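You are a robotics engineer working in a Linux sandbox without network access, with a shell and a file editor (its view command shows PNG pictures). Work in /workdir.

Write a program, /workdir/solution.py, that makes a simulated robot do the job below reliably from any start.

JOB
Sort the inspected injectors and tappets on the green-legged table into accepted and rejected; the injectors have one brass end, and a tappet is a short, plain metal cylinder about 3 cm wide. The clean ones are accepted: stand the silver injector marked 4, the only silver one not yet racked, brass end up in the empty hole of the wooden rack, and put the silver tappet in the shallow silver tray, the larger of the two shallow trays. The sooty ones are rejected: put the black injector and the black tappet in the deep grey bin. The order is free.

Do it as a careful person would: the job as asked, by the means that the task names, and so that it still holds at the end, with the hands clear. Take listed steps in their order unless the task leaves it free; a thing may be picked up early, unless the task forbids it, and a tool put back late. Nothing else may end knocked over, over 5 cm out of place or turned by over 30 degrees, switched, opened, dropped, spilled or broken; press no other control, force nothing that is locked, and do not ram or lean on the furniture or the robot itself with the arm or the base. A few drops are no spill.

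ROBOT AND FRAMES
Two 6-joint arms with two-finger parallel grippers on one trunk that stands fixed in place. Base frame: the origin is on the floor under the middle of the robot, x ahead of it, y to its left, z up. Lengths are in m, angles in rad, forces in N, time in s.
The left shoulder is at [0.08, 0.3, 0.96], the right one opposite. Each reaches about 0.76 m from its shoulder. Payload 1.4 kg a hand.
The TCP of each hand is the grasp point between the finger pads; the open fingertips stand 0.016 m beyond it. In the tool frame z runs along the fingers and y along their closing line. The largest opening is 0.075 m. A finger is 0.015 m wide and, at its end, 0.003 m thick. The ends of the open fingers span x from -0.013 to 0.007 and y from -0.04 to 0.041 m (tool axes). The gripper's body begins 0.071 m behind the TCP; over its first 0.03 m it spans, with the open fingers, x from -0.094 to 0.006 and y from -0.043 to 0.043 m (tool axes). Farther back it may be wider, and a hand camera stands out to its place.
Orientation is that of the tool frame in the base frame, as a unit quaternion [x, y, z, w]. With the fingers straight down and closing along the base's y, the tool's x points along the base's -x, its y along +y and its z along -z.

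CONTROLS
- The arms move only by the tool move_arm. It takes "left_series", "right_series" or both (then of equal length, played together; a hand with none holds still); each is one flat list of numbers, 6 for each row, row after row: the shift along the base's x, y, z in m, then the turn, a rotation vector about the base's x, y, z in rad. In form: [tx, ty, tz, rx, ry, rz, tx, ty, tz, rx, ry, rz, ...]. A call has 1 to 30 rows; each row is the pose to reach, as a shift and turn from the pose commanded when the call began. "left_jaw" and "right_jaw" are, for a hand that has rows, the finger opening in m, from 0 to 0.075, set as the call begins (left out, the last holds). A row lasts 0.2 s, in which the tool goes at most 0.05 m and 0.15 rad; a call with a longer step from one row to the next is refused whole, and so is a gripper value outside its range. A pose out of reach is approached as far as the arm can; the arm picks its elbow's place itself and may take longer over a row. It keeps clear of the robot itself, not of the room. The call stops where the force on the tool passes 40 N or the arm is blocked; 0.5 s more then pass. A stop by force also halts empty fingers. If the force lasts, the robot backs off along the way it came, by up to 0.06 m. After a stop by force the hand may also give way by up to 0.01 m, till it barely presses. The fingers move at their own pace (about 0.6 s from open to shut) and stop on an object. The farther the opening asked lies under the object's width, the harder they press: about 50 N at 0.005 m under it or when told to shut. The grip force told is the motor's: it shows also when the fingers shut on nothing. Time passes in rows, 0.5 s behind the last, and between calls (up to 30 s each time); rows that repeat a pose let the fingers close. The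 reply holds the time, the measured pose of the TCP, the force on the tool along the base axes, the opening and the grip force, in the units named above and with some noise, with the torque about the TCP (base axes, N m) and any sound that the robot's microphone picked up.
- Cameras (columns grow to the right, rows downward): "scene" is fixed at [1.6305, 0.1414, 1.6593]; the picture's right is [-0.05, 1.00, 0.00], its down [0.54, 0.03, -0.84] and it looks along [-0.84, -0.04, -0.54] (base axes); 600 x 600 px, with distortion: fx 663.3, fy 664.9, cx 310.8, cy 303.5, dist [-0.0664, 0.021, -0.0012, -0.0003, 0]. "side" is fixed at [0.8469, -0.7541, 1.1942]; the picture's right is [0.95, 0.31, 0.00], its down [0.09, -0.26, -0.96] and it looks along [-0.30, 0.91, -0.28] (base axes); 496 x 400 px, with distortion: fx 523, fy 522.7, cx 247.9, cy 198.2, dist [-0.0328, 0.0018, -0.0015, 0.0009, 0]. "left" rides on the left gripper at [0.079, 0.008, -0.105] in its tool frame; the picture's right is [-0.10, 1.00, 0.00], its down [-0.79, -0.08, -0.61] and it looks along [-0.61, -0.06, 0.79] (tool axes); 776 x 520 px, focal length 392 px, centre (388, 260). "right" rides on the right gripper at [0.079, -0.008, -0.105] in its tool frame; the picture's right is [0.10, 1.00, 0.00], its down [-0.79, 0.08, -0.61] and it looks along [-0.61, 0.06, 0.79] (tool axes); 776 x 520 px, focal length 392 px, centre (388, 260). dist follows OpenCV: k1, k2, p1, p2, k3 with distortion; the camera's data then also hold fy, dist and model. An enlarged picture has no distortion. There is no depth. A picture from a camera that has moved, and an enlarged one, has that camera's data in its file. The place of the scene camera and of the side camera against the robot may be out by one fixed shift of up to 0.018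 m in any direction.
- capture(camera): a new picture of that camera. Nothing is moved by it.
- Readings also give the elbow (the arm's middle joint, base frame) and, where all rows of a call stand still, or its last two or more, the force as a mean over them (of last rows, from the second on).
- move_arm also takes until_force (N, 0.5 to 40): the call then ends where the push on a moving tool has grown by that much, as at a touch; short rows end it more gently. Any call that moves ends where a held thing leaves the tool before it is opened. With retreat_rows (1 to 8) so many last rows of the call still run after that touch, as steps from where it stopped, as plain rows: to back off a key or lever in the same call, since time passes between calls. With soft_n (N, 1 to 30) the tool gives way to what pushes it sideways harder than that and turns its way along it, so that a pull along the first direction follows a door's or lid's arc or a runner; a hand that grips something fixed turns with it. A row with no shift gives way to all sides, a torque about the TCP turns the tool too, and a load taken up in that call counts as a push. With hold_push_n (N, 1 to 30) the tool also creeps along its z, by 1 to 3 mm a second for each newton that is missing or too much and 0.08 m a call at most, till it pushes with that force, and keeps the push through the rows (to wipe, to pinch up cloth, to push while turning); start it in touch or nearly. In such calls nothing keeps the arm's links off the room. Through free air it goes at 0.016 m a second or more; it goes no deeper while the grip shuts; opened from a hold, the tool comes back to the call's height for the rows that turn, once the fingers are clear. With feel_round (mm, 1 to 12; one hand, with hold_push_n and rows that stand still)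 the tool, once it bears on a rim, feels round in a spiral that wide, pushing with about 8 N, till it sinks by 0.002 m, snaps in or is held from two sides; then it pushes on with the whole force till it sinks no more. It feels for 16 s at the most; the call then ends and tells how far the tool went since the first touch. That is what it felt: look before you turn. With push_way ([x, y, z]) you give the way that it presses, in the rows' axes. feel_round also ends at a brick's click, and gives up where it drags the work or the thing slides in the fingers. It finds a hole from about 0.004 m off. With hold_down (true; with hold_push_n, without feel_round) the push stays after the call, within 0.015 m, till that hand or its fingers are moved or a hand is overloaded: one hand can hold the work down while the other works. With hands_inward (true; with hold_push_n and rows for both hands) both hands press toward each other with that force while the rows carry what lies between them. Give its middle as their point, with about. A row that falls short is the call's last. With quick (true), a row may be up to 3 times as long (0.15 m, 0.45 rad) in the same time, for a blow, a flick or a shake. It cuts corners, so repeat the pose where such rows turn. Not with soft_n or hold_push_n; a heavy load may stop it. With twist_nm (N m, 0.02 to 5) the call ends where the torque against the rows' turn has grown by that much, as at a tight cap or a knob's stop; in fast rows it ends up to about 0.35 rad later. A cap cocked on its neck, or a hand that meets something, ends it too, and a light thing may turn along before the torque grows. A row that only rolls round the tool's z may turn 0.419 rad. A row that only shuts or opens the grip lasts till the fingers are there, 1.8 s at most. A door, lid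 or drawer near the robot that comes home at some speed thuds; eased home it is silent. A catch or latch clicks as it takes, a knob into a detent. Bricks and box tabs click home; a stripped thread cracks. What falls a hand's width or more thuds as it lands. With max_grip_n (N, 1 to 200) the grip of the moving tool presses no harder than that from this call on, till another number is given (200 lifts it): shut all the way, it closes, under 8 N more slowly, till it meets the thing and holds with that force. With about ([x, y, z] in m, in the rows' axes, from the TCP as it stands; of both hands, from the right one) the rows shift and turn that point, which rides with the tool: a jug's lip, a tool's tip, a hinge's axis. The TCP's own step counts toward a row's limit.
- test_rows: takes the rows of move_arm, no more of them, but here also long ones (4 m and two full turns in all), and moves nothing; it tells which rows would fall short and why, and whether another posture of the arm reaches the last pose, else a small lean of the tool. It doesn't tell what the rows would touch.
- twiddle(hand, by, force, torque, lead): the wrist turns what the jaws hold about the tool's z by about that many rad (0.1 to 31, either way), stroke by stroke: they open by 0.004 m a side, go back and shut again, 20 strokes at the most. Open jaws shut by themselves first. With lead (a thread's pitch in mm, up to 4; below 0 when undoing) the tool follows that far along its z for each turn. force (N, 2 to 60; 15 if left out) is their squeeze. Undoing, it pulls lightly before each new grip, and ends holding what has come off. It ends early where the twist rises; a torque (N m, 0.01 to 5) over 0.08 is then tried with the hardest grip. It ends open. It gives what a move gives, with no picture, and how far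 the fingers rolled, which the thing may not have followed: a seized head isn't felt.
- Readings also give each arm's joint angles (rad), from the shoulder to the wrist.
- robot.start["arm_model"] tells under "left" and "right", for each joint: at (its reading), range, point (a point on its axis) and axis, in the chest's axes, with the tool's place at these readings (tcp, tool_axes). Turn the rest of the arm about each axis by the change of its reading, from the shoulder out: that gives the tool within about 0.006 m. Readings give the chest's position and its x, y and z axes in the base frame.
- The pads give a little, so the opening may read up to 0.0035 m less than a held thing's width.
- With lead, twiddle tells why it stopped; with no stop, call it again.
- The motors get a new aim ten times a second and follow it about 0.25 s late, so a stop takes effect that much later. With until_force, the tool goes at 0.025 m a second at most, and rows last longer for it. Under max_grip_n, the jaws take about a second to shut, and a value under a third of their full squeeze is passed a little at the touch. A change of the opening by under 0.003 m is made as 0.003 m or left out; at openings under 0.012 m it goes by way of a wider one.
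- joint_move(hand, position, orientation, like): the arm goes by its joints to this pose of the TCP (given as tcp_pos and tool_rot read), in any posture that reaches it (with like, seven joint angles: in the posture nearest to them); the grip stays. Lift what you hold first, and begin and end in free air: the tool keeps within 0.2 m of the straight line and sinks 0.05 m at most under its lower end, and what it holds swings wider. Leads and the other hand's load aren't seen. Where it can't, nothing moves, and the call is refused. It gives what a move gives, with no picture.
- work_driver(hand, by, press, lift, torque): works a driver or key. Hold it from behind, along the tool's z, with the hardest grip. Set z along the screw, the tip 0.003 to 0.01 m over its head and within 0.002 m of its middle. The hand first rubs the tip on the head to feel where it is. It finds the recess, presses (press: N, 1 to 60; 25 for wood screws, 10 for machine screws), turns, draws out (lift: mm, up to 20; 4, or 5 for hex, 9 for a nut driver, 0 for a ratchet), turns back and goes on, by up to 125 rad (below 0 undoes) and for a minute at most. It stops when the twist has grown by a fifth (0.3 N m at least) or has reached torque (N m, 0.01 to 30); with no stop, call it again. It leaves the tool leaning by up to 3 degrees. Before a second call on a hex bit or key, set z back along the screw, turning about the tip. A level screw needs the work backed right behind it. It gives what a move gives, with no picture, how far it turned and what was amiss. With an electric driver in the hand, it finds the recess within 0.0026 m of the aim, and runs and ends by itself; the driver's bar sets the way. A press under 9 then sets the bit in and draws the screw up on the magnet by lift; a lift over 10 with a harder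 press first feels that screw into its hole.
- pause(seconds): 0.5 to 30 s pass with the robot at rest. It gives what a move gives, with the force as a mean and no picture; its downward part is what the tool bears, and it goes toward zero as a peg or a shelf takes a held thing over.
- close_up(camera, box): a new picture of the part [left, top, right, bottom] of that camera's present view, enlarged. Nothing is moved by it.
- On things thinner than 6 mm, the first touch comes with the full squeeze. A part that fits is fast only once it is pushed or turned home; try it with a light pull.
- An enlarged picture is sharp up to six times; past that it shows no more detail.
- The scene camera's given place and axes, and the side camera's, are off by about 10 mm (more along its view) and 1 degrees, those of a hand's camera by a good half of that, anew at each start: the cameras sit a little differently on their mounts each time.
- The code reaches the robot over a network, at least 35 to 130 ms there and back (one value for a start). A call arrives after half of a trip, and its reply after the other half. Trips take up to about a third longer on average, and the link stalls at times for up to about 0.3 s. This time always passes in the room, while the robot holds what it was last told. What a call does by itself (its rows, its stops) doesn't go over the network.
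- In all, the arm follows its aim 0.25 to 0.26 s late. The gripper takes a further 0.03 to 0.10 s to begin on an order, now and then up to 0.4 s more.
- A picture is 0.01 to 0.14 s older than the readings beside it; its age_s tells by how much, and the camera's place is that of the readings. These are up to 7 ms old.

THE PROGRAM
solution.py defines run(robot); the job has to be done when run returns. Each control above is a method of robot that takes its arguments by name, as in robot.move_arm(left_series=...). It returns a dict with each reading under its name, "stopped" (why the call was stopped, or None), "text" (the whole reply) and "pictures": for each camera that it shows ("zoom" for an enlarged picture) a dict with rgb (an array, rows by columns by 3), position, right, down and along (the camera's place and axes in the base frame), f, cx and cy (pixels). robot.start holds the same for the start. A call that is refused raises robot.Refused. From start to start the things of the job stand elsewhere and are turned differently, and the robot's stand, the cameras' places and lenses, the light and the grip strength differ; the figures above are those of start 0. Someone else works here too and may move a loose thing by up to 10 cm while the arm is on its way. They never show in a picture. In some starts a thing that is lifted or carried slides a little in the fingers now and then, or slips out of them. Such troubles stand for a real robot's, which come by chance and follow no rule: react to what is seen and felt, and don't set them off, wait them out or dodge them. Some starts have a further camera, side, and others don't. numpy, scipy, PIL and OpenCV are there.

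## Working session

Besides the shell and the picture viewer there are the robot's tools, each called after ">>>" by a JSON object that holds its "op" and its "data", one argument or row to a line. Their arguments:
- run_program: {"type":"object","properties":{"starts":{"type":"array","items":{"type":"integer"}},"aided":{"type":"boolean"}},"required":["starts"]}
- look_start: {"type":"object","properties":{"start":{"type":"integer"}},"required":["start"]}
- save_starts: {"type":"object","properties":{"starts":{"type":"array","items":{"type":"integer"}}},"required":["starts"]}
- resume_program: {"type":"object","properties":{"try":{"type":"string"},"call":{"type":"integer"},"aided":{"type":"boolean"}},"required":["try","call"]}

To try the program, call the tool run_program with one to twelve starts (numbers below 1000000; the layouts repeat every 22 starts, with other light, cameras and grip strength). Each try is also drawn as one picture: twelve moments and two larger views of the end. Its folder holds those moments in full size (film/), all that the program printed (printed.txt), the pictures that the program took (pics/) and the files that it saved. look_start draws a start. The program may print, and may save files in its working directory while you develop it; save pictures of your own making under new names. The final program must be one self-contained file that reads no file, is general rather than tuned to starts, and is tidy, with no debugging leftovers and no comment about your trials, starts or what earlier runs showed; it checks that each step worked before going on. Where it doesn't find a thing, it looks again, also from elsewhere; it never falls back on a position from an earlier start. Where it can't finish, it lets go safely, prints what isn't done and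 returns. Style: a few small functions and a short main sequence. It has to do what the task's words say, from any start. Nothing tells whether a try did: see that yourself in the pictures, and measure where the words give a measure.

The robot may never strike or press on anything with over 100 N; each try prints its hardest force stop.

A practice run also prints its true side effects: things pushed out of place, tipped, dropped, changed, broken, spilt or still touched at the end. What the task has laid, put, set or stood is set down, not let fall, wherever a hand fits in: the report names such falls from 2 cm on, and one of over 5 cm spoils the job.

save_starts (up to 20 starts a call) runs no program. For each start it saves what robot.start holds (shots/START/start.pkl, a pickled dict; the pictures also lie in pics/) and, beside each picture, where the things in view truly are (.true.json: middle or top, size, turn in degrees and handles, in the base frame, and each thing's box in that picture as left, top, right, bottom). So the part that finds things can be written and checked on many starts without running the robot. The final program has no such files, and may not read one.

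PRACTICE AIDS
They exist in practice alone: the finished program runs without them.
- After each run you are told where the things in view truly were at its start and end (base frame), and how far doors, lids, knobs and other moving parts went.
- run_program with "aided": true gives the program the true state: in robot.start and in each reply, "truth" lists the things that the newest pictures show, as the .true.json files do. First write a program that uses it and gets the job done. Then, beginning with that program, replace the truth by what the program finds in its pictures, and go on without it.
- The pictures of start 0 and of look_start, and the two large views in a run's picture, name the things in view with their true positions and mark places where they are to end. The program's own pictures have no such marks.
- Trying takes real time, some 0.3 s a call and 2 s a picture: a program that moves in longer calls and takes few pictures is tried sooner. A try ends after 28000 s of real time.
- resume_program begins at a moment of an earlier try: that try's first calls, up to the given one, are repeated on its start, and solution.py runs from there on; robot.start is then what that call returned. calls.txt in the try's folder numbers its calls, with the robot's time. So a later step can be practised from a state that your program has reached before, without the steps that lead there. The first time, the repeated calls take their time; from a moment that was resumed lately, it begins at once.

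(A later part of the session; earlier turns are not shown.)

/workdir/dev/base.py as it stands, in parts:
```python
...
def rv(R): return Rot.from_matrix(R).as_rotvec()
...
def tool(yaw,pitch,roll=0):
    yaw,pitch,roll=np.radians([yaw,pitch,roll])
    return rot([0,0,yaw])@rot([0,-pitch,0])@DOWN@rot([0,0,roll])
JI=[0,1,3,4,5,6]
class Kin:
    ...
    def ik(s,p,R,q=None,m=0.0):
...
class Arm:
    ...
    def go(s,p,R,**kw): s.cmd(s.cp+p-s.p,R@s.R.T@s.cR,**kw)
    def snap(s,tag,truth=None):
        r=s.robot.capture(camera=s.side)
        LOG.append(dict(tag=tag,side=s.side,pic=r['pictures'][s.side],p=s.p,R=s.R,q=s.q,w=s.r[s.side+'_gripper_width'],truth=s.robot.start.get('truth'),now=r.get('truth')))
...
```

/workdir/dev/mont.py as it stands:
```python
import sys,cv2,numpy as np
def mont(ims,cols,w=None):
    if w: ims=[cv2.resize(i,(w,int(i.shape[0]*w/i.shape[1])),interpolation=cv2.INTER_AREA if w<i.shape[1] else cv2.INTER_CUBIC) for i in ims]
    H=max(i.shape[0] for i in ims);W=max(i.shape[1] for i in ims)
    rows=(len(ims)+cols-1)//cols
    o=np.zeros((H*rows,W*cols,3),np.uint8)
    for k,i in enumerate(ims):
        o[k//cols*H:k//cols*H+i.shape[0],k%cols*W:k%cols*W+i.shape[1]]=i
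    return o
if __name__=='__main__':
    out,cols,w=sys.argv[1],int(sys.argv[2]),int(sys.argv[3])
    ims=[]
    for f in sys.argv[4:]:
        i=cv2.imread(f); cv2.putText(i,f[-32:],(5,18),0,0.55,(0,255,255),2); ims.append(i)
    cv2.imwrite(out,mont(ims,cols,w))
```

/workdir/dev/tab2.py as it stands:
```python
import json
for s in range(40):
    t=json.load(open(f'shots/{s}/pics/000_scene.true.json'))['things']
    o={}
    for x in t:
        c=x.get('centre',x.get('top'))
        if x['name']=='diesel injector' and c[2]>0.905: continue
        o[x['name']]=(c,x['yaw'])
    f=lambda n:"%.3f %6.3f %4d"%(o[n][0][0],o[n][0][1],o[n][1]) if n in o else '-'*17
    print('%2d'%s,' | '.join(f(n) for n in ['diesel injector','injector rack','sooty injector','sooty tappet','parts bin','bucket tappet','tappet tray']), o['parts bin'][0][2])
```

View /workdir/out/m0.png

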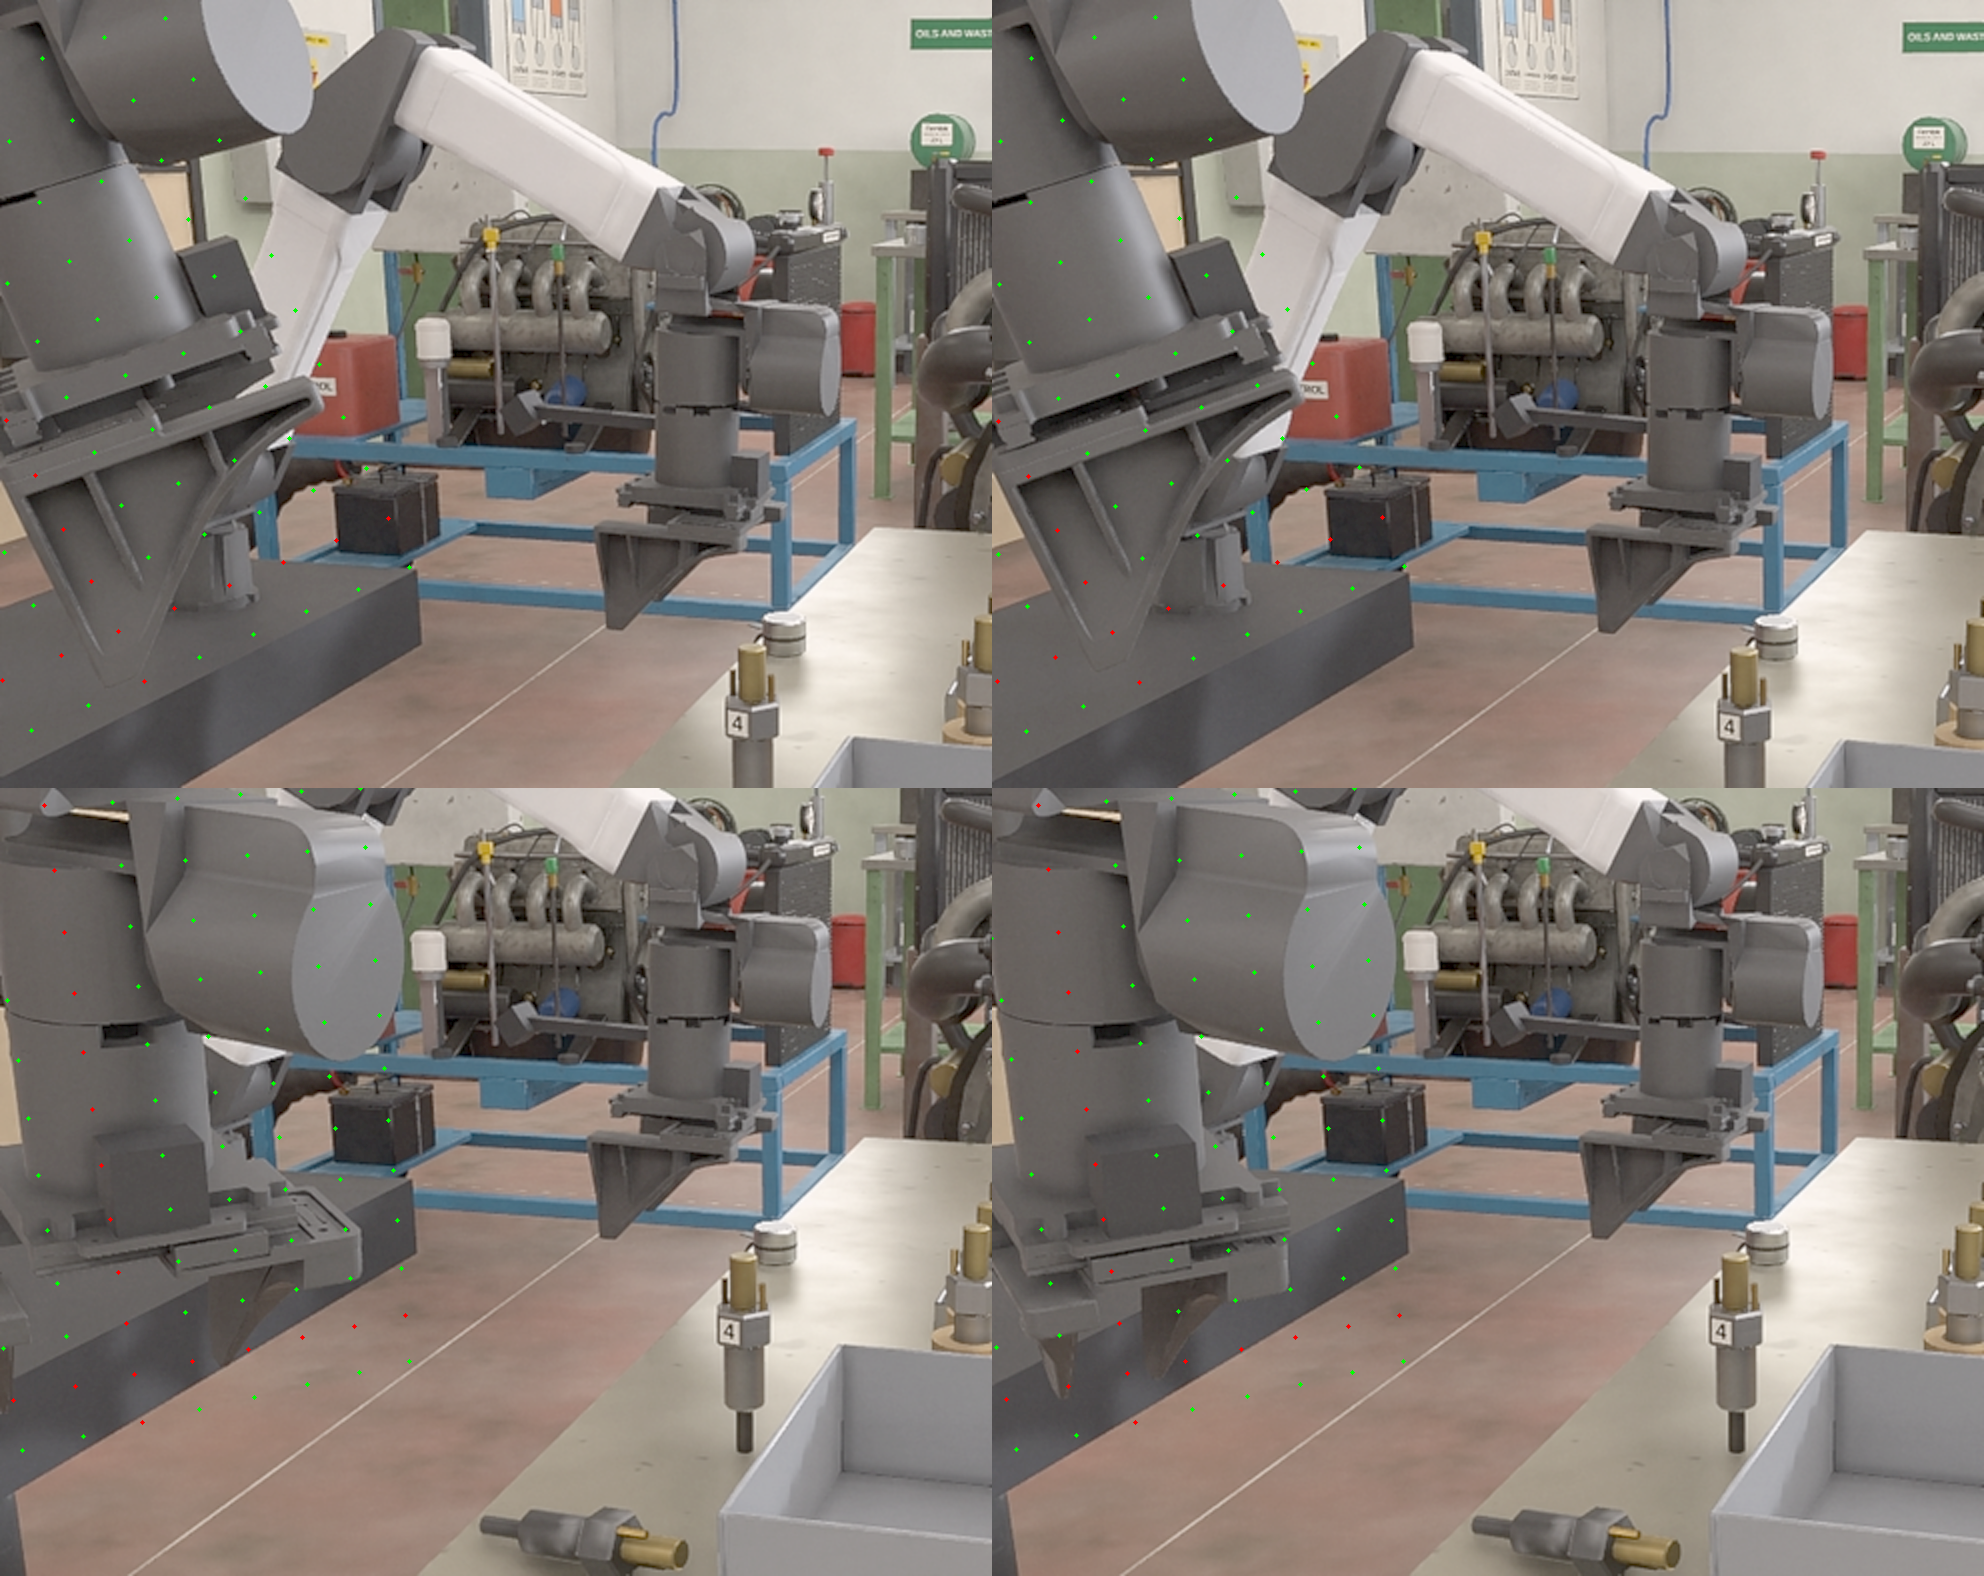

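```bash
cd /workdir; cat > dev/a2.py <<'E'
import sys; sys.path.insert(0,'dev')
from base import *
LOG,MOV,Z,am=pickle.load(open('runs/005_start14/log.pkl','rb'))
K=Kin(am['right'])
np.set_printoptions(linewidth=200,suppress=True,precision=1)
for m in MOV[:10]+MOV[-40:]:
    r=m['r'];q=np.array(r['right_joint angles'])[JI];qc=K.ik(m['cp'],m['cR'],q)
    p=np.array(r['right_tcp_pos']);R=Rot.from_quat(r['right_tool_rot']).as_matrix()
    print(m['tag'],r['time'],(p-m['cp'])*1000,np.degrees(rv(R@m['cR'].T)),q*1000,r['right_force'],[k for k in r if not k.startswith(('left','right_','chest','time','stopped','right joints'))])
E
python3 dev/a2.py | cut -c1-230
```

```text
 1.6 [-1.  -0.5 -6.4] [ 0.1  1.  -0.1] [  -3.  314. 1468. 1370. 1566.   -5.] [-0.3, 0.7, -2.1] []
 4.0 [-2.   1.4 -6. ] [-0.3  1.2 -0.2] [ -21.  251. 1312. 1319. 1361. -641.] [-4.0, 1.2, -5.1] []
 5.5 [-2.   1.6 -6. ] [-0.2  1.2 -0.2] [ -21.  251. 1312. 1319. 1361. -641.] [-1.3, 1.1, -2.4] []
 7.4 [-0.9  1.6 -5. ] [-0.1  0.8 -0.3] [ -23.  250. 1312. 1316. 1358. -641.] [2.7, 0.9, 1.1] []
 11.7 [ 0.3 -0.1  6.2] [-0.9 -4.7  8.2] [-122.  543. 1131. 1525. 1463.  646.] [0.7, 0.3, 1.5] ['right hand out of reach, approached as far as the arm can']
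 13.3 [-0.2  0.   4.8] [-0.6 -4.1  8.1] [-124.  548. 1131. 1529. 1463.  646.] [0.8, -0.3, -0.2] []
 16.0 [0.  0.4 4.9] [-0.6 -4.   7.9] [-124.  548. 1131. 1529. 1461.  649.] [1.0, 1.1, 0.7] []
 19.9 [-0.6 -1.1 -1.3] [-4.  -1.6  6.2] [   3.  166. 1496.  756. 1555. -126.] [4.7, 0.1, 1.9] []
 21.5 [-4.9 -0.5  5.5] [-6.  -2.3  4.6] [   3.  354. 1541.  161. 1553. -129.] [1.9, -0.2, 1.0] []
('j', 0, 1) 22.3 [-4.5 -0.9  5.6] [-6.1 -2.4  4.5] [  10.  354. 1541.  159. 1557. -127.] [-3.1, -1.0, 1.2] []
('j', 4, 3) 109.1 [-2.  -0.8  3.7] [-6.4 -2.5  4.6] [   5.  363. 1539.  148. 1578. -134.] [-1.6, -1.2, 0.2] []
('j', 4, 2) 109.9 [-2.5 -0.8  3.6] [-6.3 -2.2  4.6] [   5.  363. 1538.  155. 1571. -134.] [-0.6, -0.9, 0.2] []
('j', 4, 1) 110.8 [-1.9 -1.   4.2] [-6.3 -2.5  4.6] [   5.  363. 1538.  150. 1564. -133.] [1.9, 0.1, 1.9] []
('j', 4, 0) 111.6 [-2.5 -0.8  3.3] [-6.4 -2.3  4.7] [   5.  365. 1538.  155. 1559. -134.] [-4.7, -0.1, -2.4] []
('j', 4, -1) 112.4 [-1.7 -1.   4.6] [-6.4 -2.6  4.6] [   5.  363. 1538.  148. 1555. -133.] [2.5, 0.8, 1.8] []
('j', 4, -2) 113.2 [-2.1 -1.9  3.7] [-6.5 -2.5  4.3] [   5.  363. 1538.  152. 1552. -134.] [-2.1, 0.3, -1.3] []
('j', 4, -3) 114.1 [-1.5 -2.9  4.5] [-6.5 -2.8  4.4] [   3.  365. 1538.  147. 1545. -134.] [-5.1, 0.4, -2.5] []
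('j', 4, -4) 114.9 [-1.8 -1.7  4.2] [-6.6 -2.7  4.2] [   7.  363. 1538.  150. 1543. -133.] [-1.6, -0.7, -0.8] []
('j', 4, -5) 115.8 [-1.9 -0.8  4.3] [-6.2 -2.8  4.8] [   3.  363. 1538.  150. 1524. -133.] [0.6, 0.4, 1.2] []
('j', 4, -6) 116.6 [-1.8 -1.3  4.1] [-6.3 -2.8  4.5] [   5.  363. 1538.  150. 1525. -133.] [-1.1, -0.5, 0.3] []
('j', 4, -5) 117.4 [-1.8 -0.8  4.3] [-6.2 -2.8  4.8] [   5.  363. 1538.  150. 1525. -133.] [1.6, -0.2, 0.1] []
('j', 4, -4) 118.4 [-1.7 -0.1  4.3] [-6.1 -2.8  4.9] [   3.  363. 1538.  148. 1525. -133.] [2.9, 0.0, 1.2] []
('j', 4, -3) 119.2 [-1.7 -0.3  4.2] [-6.2 -2.8  4.8] [   5.  363. 1538.  148. 1536. -133.] [-0.2, -0.8, 0.0] []
('j', 4, -2) 120.1 [-1.6  0.1  4.4] [-6.  -2.7  5. ] [   3.  363. 1538.  148. 1536. -133.] [0.4, 0.6, 0.7] []
('j', 4, -1) 120.9 [-1.6  0.   4.3] [-6.1 -2.7  4.9] [   5.  363. 1538.  148. 1546. -133.] [-1.5, 0.2, -0.3] []
('j', 4, 0) 121.7 [-1.5 -0.   4.6] [-6.  -2.7  5. ] [   2.  363. 1538.  148. 1545. -133.] [2.3, 0.4, 1.1] []
('j', 5, 1) 122.5 [-1.3  0.   4.8] [-6.2 -2.8  4.9] [   5.  363. 1538.  147. 1552. -129.] [2.6, -0.2, 1.6] []
('j', 5, 2) 123.3 [-1.4 -0.3  4.5] [-6.5 -2.7  4.9] [   5.  363. 1538.  147. 1555. -126.] [-1.7, -0.7, -0.3] []
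('j', 5, 3) 124.2 [-1.4 -0.6  4.6] [-6.8 -2.7  5. ] [   5.  363. 1538.  147. 1555. -126.] [-0.9, -0.6, -0.2] []
('j', 5, 4) 125.0 [-1.7 -0.6  4.5] [-6.7 -2.7  5.1] [   5.  363. 1538.  147. 1555. -117.] [-0.9, 0.5, 0.9] []
('j', 5, 5) 125.8 [-1.7 -0.3  4.4] [-6.4 -2.7  5. ] [   5.  363. 1538.  147. 1555. -108.] [-1.5, 0.0, 0.1] []
('j', 5, 6) 126.6 [-1.5 -0.3  4.3] [-6.7 -2.7  5.2] [   5.  363. 1538.  147. 1555. -108.] [-1.0, -0.8, 0.8] []
('j', 5, 5) 127.4 [-1.5 -0.   4.3] [-6.4 -2.7  5. ] [   5.  363. 1538.  147. 1555. -108.] [-0.3, -0.4, -0.2] []
('j', 5, 4) 128.3 [-1.4 -0.2  4.6] [-6.1 -2.6  4.8] [   5.  363. 1538.  147. 1553. -108.] [3.0, 0.4, 1.8] []
('j', 5, 3) 129.1 [-1.4  0.5  4.4] [-6.  -2.8  4.6] [   7.  363. 1538.  147. 1557. -110.] [0.2, -0.2, 1.6] []
('j', 5, 2) 129.9 [-1.4 -0.   4.6] [-5.9 -2.6  4.7] [   5.  363. 1538.  147. 1553. -115.] [-0.4, 0.5, 0.0] []
('j', 5, 1) 130.7 [-1.4  0.5  4.8] [-5.8 -2.7  4.7] [   5.  363. 1538.  147. 1553. -119.] [4.6, 0.4, 1.4] []
('j', 5, 0) 131.6 [-1.6 -0.3  4.5] [-5.7 -2.7  4.5] [   3.  363. 1538.  147. 1553. -124.] [-2.2, -0.4, 0.0] []
('j', 5, -1) 132.4 [-2.  -0.2  4. ] [-5.9 -2.5  4.7] [   5.  363. 1538.  150. 1553. -134.] [-2.8, 0.1, -1.1] []
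('j', 5, -2) 133.2 [-2.  0.  4.] [-5.6 -2.5  4.5] [   5.  363. 1538.  150. 1553. -134.] [-2.5, -0.2, -1.2] []
('j', 5, -3) 134.0 [-2.2 -0.1  3.4] [-6.  -2.3  4.8] [   5.  365. 1538.  154. 1553. -147.] [-5.5, 0.1, -2.7] []
('j', 5, -4) 134.8 [-1.7 -0.3  4.5] [-6.1 -2.6  4.8] [   3.  363. 1538.  148. 1552. -155.] [4.3, -0.3, 0.9] []
('j', 5, -5) 135.7 [-1.7  0.   4.3] [-5.8 -2.6  4.6] [   3.  363. 1538.  148. 1553. -155.] [0.4, 0.5, 1.4] []
('j', 5, -6) 136.5 [-1.7  0.5  4.2] [-5.7 -2.6  4.6] [   5.  363. 1538.  148. 1552. -159.] [-1.2, 0.3, -0.7] []
('j', 5, -5) 137.3 [-1.7 -0.3  4.4] [-6.1 -2.6  4.7] [   3.  363. 1538.  148. 1552. -161.] [0.6, -0.5, 0.3] []
('j', 5, -4) 138.3 [-2.3  0.7  3.8] [-6.2 -2.3  4.9] [   7.  363. 1538.  154. 1553. -157.] [1.8, -0.7, 0.2] []
('j', 5, -3) 139.1 [-2.3 -0.1  3.7] [-6.5 -2.3  5. ] [   5.  363. 1538.  154. 1553. -157.] [-1.1, 0.3, -1.0] []
('j', 5, -2) 140.0 [-2.4  0.1  3.7] [-6.3 -2.4  5. ] [   5.  363. 1538.  154. 1553. -147.] [1.8, 0.0, -0.5] []
('j', 5, -1) 140.8 [-2.3 -0.2  3.6] [-6.6 -2.4  5.1] [   5.  363. 1538.  154. 1553. -147.] [-0.5, -0.2, -0.7] []
('j', 5, 0) 141.6 [-2.4 -0.   3.5] [-6.3 -2.3  5. ] [   5.  363. 1538.  154. 1553. -136.] [-2.2, 0.2, -0.6] []
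```

```bash
cd /workdir; cat dev/base.py > solution.py; cat >> solution.py <<'E'
def run(robot):
    truth=robot.start['truth']
    T={t['name']:np.array(t.get('centre',t.get('top'))) for t in truth if not(t['name']=='diesel injector' and t['centre'][2]>0.905)}
    L,Rr=Arm(robot,'left'),Arm(robot,'right')
    def at(a,p,R,tag):
        a.go(np.array(p),R);a.go(np.array(p),R);a.snap(tag)
    for a,sg in((L,1),(Rr,-1)):
        a.go(a.p+[-0.03,0,0.1],a.R)
        at(a,[0.43,sg*0.21,1.09],tool(0,26),'survey')
    for t in LOG[-1]['now']+LOG[-2]['now']:
        if not(t['name']=='diesel injector' and t['centre'][2]>0.905): T[t['name']]=np.array(t.get('centre',t.get('top')))
    def az(p,sg): return np.degrees(np.arctan2(p[1]-sg*.3,p[0]-.06))
    a=L;c=T['bucket tappet'];R=tool(az(c,1),38)
    at(a,c-0.11*R[:,2],R,'tappet')
    at(a,c-0.05*R[:,2],R,'tappet')
    a.go(a.p+[0,0,.08],tool(az(c,1),42))
    c=T['tappet tray'];R=tool(az(c,1),42)
    at(a,c-0.2*R[:,2],R,'tray')
    a.go(np.array([0.42,0.3,1.09]),tool(0,26))
    a=Rr;c=T['sooty tappet'];R=tool(az(c,-1),38)
    at(a,c-0.11*R[:,2],R,'tappet')
    at(a,c-0.05*R[:,2],R,'tappet')
    a.go(a.p+[-0.04,0,.17],tool(az(c,-1),42))
    at(a,[0.54,-0.22,1.06],tool(8,40),'bin')
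    c=T['injector rack fourth hole'];R=tool(az(c,-1),50)
    at(a,c+[0,0,0.09]-0.17*R[:,2],R,'rack')
    c=T['diesel injector']+[0,0,0.017];R=tool(az(c,-1),63)
    a.go(c-0.13*R[:,2]+[0,0,.09],R)
    at(a,c-0.13*R[:,2],R,'injector')
    at(a,c-0.06*R[:,2],R,'injector')
    pickle.dump((LOG,MOV,robot.start['arm_model']),open('log.pkl','wb'))
E
```

```text
(no output)
```

>>> {"op": "run_program", "data": {
  "starts": [1,3,6,11,17,19],
  "aided": true
}}

```text
start 1: the program ran to its end; ended at 40 s after 39 calls; force stops 0; side effects: none; picture: runs/006_start1/film.png
truly, at the start (base frame, m): diesel injector middle [0.603, -0.101, 0.902], turned -109.0 degrees; injector rack fourth hole top [0.69, -0.067, 0.855], turned -90.0 degrees; bucket tappet middle [0.557, 0.199, 0.862], turned -14.0 degrees; tappet tray middle [0.72, 0.23, 0.861], turned -90.0 degrees; sooty injector middle [0.538, -0.171, 0.864], turned 153.0 degrees; parts bin middle [0.715, -0.2, 0.885], turned -180.0 degrees; sooty tappet middle [0.544, -0.34, 0.862], turned -18.0 degrees; diesel injector middle [0.69, 0.077, 0.908], turned 180.0 degrees; diesel injector middle [0.69, 0.029, 0.908], turned -180.0 degrees; diesel injector middle [0.69, -0.019, 0.908], turned -180.0 degrees; injector rack middle [0.69, 0.005, 0.875], turned -90.0 degrees
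truly, at the end (base frame, m): diesel injector middle [0.603, -0.101, 0.902], turned -109.0 degrees; injector rack fourth hole top [0.69, -0.067, 0.855], turned -90.0 degrees; bucket tappet middle [0.557, 0.199, 0.862], turned -14.0 degrees; tappet tray middle [0.72, 0.23, 0.861], turned -90.0 degrees; sooty injector middle [0.538, -0.171, 0.864], turned 153.0 degrees; parts bin middle [0.715, -0.2, 0.885], turned -180.0 degrees; sooty tappet middle [0.544, -0.34, 0.862], turned -18.0 degrees; diesel injector middle [0.69, -0.019, 0.908], turned -180.0 degrees; injector rack middle [0.69, 0.005, 0.875], turned -90.0 degrees; diesel injector middle [0.69, 0.029, 0.908], turned -180.0 degrees; diesel injector middle [0.69, 0.077, 0.908], turned 180.0 degrees; spanner middle [0.84, -0.132, 0.853], turned -78.0 degrees; m-ten bolt middle [0.83, 0.075, 0.868], turned -90.0 degrees; m-ten bolt middle [0.83, 0.12, 0.868], turned -90.0 degrees; m-ten bolt middle [0.88, 0.075, 0.868], turned -90.0 degrees; m-ten bolt middle [0.88, 0.12, 0.868], turned -90.0 degrees

start 3: the program ran to its end; ended at 40 s after 39 calls; force stops 0; side effects: none; picture: runs/006_start3/film.png
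truly, at the start (base frame, m): diesel injector middle [0.529, -0.038, 0.902], turned -41.0 degrees; injector rack fourth hole top [0.69, -0.017, 0.855], turned -90.0 degrees; bucket tappet middle [0.573, 0.27, 0.862], turned -140.0 degrees; tappet tray middle [0.72, 0.28, 0.861], turned -90.0 degrees; sooty injector middle [0.531, -0.142, 0.864], turned -126.0 degrees; parts bin middle [0.689, -0.19, 0.885], turned 172.0 degrees; sooty tappet middle [0.522, -0.342, 0.862], turned -114.0 degrees; diesel injector middle [0.69, 0.127, 0.908], turned 180.0 degrees; diesel injector middle [0.69, 0.079, 0.908], turned -180.0 degrees; injector rack middle [0.69, 0.055, 0.875], turned -90.0 degrees; diesel injector middle [0.69, 0.031, 0.908], turned -180.0 degrees
truly, at the end (base frame, m): diesel injector middle [0.529, -0.038, 0.902], turned -41.0 degrees; injector rack fourth hole top [0.69, -0.017, 0.855], turned -90.0 degrees; bucket tappet middle [0.573, 0.27, 0.862], turned -140.0 degrees; tappet tray middle [0.72, 0.28, 0.861], turned -90.0 degrees; sooty injector middle [0.531, -0.142, 0.864], turned -126.0 degrees; parts bin middle [0.689, -0.19, 0.885], turned 172.0 degrees; sooty tappet middle [0.522, -0.342, 0.862], turned -114.0 degrees; diesel injector middle [0.69, 0.031, 0.908], turned -180.0 degrees; injector rack middle [0.69, 0.055, 0.875], turned -90.0 degrees; diesel injector middle [0.69, 0.079, 0.908], turned -180.0 degrees; diesel injector middle [0.69, 0.127, 0.908], turned 180.0 degrees; spanner middle [0.84, -0.082, 0.853], turned -78.0 degrees; m-ten bolt middle [0.83, 0.125, 0.868], turned -90.0 degrees; m-ten bolt middle [0.83, 0.17, 0.868], turned -90.0 degrees

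start 6: the program ran to its end; ended at 44 s after 39 calls; force stops 0; side effects: none; picture: runs/006_start6/film.png
truly, at the start (base frame, m): diesel injector middle [0.599, 0.009, 0.902], turned 46.0 degrees; injector rack fourth hole top [0.69, 0.033, 0.855], turned -90.0 degrees; bucket tappet middle [0.626, 0.221, 0.862], turned 90.0 degrees; tappet tray middle [0.706, 0.451, 0.861], turned 84.0 degrees; sooty injector middle [0.576, -0.233, 0.864], turned -5.0 degrees; parts bin middle [0.715, -0.1, 0.885], turned -180.0 degrees; sooty tappet middle [0.661, -0.277, 0.862], turned 90.0 degrees; diesel injector middle [0.69, 0.177, 0.908], turned 180.0 degrees; diesel injector middle [0.69, 0.129, 0.908], turned -180.0 degrees; injector rack middle [0.69, 0.105, 0.875], turned -90.0 degrees; diesel injector middle [0.69, 0.081, 0.908], turned -180.0 degrees; m-ten bolt middle [0.83, 0.22, 0.868], turned -90.0 degrees; m-ten bolt middle [0.83, 0.175, 0.868], turned -90.0 degrees
truly, at the end (base frame, m): diesel injector middle [0.599, 0.009, 0.902], turned 46.0 degrees; injector rack fourth hole top [0.69, 0.033, 0.855], turned -90.0 degrees; bucket tappet middle [0.626, 0.221, 0.862], turned 90.0 degrees; tappet tray middle [0.706, 0.451, 0.861], turned 84.0 degrees; sooty injector middle [0.576, -0.233, 0.864], turned -5.0 degrees; parts bin middle [0.715, -0.1, 0.885], turned -180.0 degrees; sooty tappet middle [0.661, -0.277, 0.862], turned 90.0 degrees; diesel injector middle [0.69, 0.081, 0.908], turned -180.0 degrees; injector rack middle [0.69, 0.105, 0.875], turned -90.0 degrees; diesel injector middle [0.69, 0.129, 0.908], turned -180.0 degrees; diesel injector middle [0.69, 0.177, 0.908], turned 180.0 degrees; spanner middle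 [0.84, -0.032, 0.853], turned -78.0 degrees; m-ten bolt middle [0.83, 0.175, 0.868], turned -90.0 degrees; m-ten bolt middle [0.83, 0.22, 0.868], turned -90.0 degrees; m-ten bolt middle [0.88, 0.175, 0.868], turned -90.0 degrees; m-ten bolt middle [0.88, 0.22, 0.868], turned -90.0 degrees

start 11: the program ran to its end; ended at 43 s after 39 calls; force stops 0; side effects: none; picture: runs/006_start11/film.png
truly, at the start (base frame, m): diesel injector middle [0.507, 0.027, 0.902], turned 1.0 degrees; injector rack fourth hole top [0.69, 0.033, 0.855], turned -90.0 degrees; bucket tappet middle [0.586, 0.184, 0.862], turned -110.0 degrees; tappet tray middle [0.7, 0.381, 0.861], turned 78.0 degrees; sooty injector middle [0.572, -0.08, 0.864], turned -87.0 degrees; parts bin middle [0.715, -0.1, 0.885], turned -180.0 degrees; sooty tappet middle [0.519, -0.328, 0.862], turned -102.0 degrees; diesel injector middle [0.69, 0.177, 0.908], turned 180.0 degrees; diesel injector middle [0.69, 0.129, 0.908], turned -180.0 degrees; injector rack middle [0.69, 0.105, 0.875], turned -90.0 degrees; diesel injector middle [0.69, 0.081, 0.908], turned -180.0 degrees; m-ten bolt middle [0.83, 0.22, 0.868], turned -90.0 degrees
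truly, at the end (base frame, m): diesel injector middle [0.507, 0.027, 0.902], turned 1.0 degrees; injector rack fourth hole top [0.69, 0.033, 0.855], turned -90.0 degrees; bucket tappet middle [0.586, 0.184, 0.862], turned -110.0 degrees; tappet tray middle [0.7, 0.381, 0.861], turned 78.0 degrees; sooty injector middle [0.572, -0.08, 0.864], turned -87.0 degrees; parts bin middle [0.715, -0.1, 0.885], turned -180.0 degrees; sooty tappet middle [0.519, -0.328, 0.862], turned -102.0 degrees; diesel injector middle [0.69, 0.081, 0.908], turned -180.0 degrees; injector rack middle [0.69, 0.105, 0.875], turned -90.0 degrees; diesel injector middle [0.69, 0.129, 0.908], turned -180.0 degrees; diesel injector middle [0.69, 0.177, 0.908], turned 180.0 degrees; spanner middle [0.84, -0.032, 0.853], turned -78.0 degrees; m-ten bolt middle [0.83, 0.175, 0.868], turned -90.0 degrees; m-ten bolt middle [0.83, 0.22, 0.868], turned -90.0 degrees

start 17: the program ran to its end; ended at 44 s after 39 calls; force stops 0; side effects: none; picture: runs/006_start17/film.png
truly, at the start (base frame, m): diesel injector middle [0.597, -0.084, 0.902], turned 98.0 degrees; injector rack fourth hole top [0.69, -0.067, 0.855], turned -90.0 degrees; bucket tappet middle [0.591, 0.048, 0.862], turned -8.0 degrees; tappet tray middle [0.625, 0.335, 0.861], turned -136.0 degrees; sooty injector middle [0.545, -0.068, 0.864], turned 83.0 degrees; parts bin middle [0.715, -0.2, 0.885], turned -180.0 degrees; sooty tappet middle [0.536, -0.388, 0.862], turned 2.0 degrees; diesel injector middle [0.69, 0.077, 0.908], turned 180.0 degrees; diesel injector middle [0.69, 0.029, 0.908], turned -180.0 degrees; diesel injector middle [0.69, -0.019, 0.908], turned -180.0 degrees; injector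 rack middle [0.69, 0.005, 0.875], turned -90.0 degrees
truly, at the end (base frame, m): diesel injector middle [0.597, -0.084, 0.902], turned 98.0 degrees; injector rack fourth hole top [0.69, -0.067, 0.855], turned -90.0 degrees; bucket tappet middle [0.591, 0.048, 0.862], turned -8.0 degrees; tappet tray middle [0.625, 0.335, 0.861], turned -136.0 degrees; sooty injector middle [0.545, -0.068, 0.864], turned 83.0 degrees; parts bin middle [0.715, -0.2, 0.885], turned -180.0 degrees; sooty tappet middle [0.607, -0.322, 0.862], turned 6.0 degrees; diesel injector middle [0.69, -0.019, 0.908], turned -180.0 degrees; injector rack middle [0.69, 0.005, 0.875], turned -90.0 degrees; diesel injector middle [0.69, 0.029, 0.908], turned -180.0 degrees; diesel injector middle [0.69, 0.077, 0.908], turned 180.0 degrees; spanner middle [0.84, -0.132, 0.853], turned -78.0 degrees; m-ten bolt middle [0.83, 0.075, 0.868], turned -90.0 degrees; m-ten bolt middle [0.83, 0.12, 0.868], turned -90.0 degrees; m-ten bolt middle [0.88, 0.075, 0.868], turned -90.0 degrees; m-ten bolt middle [0.88, 0.12, 0.868], turned -90.0 degrees

start 19: the program ran to its end; ended at 42 s after 39 calls; force stops 0; side effects: none; picture: runs/006_start19/film.png
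truly, at the start (base frame, m): diesel injector middle [0.642, -0.096, 0.902], turned 47.0 degrees; injector rack fourth hole top [0.74, -0.067, 0.855], turned -90.0 degrees; bucket tappet middle [0.659, 0.257, 0.862], turned 147.0 degrees; tappet tray middle [0.77, 0.23, 0.861], turned -90.0 degrees; sooty injector middle [0.592, -0.245, 0.864], turned -169.0 degrees; parts bin middle [0.765, -0.2, 0.885], turned -180.0 degrees; sooty tappet middle [0.627, -0.348, 0.862], turned 155.0 degrees; diesel injector middle [0.74, 0.077, 0.908], turned 180.0 degrees; diesel injector middle [0.74, 0.029, 0.908], turned -180.0 degrees; diesel injector middle [0.74, -0.019, 0.908], turned -180.0 degrees
truly, at the end (base frame, m): diesel injector middle [0.642, -0.096, 0.902], turned 47.0 degrees; injector rack fourth hole top [0.74, -0.067, 0.855], turned -90.0 degrees; bucket tappet middle [0.659, 0.257, 0.862], turned 147.0 degrees; tappet tray middle [0.77, 0.23, 0.861], turned -90.0 degrees; sooty injector middle [0.592, -0.245, 0.864], turned -169.0 degrees; parts bin middle [0.765, -0.2, 0.885], turned -180.0 degrees; sooty tappet middle [0.627, -0.348, 0.862], turned 155.0 degrees; diesel injector middle [0.74, -0.019, 0.908], turned -180.0 degrees; injector rack middle [0.74, 0.005, 0.875], turned -90.0 degrees; diesel injector middle [0.74, 0.029, 0.908], turned -180.0 degrees; diesel injector middle [0.74, 0.077, 0.908], turned 180.0 degrees; spanner middle [0.89, -0.132, 0.853], turned -78.0 degrees; m-ten bolt middle [0.88, 0.075, 0.868], turned -90.0 degrees; m-ten bolt middle [0.88, 0.12, 0.868], turned -90.0 degrees; m-ten bolt middle [0.93, 0.075, 0.868], turned -90.0 degrees; m-ten bolt middle [0.93, 0.12, 0.868], turned -90.0 degrees
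```

```bash
cd /workdir
cat > dev/v1.py <<'E'
import sys,pickle,cv2,numpy as np; sys.path.insert(0,'dev')
from mont import mont
ims=[]
for s in (1,6,17,19):
    LOG=pickle.load(open(f'runs/006_start{s}/log.pkl','rb'))[0]
    for k in (0,1,3,4,7,8,10) if s in(1,17) else (0,1,2,6,9):
        ims.append(np.ascontiguousarray(LOG[k]['pic']['rgb'][:400,:,::-1]))
cv2.imwrite('out/m0.png',mont(ims,4,490))
E
python3 dev/v1.py
```

```text
(no output)
```

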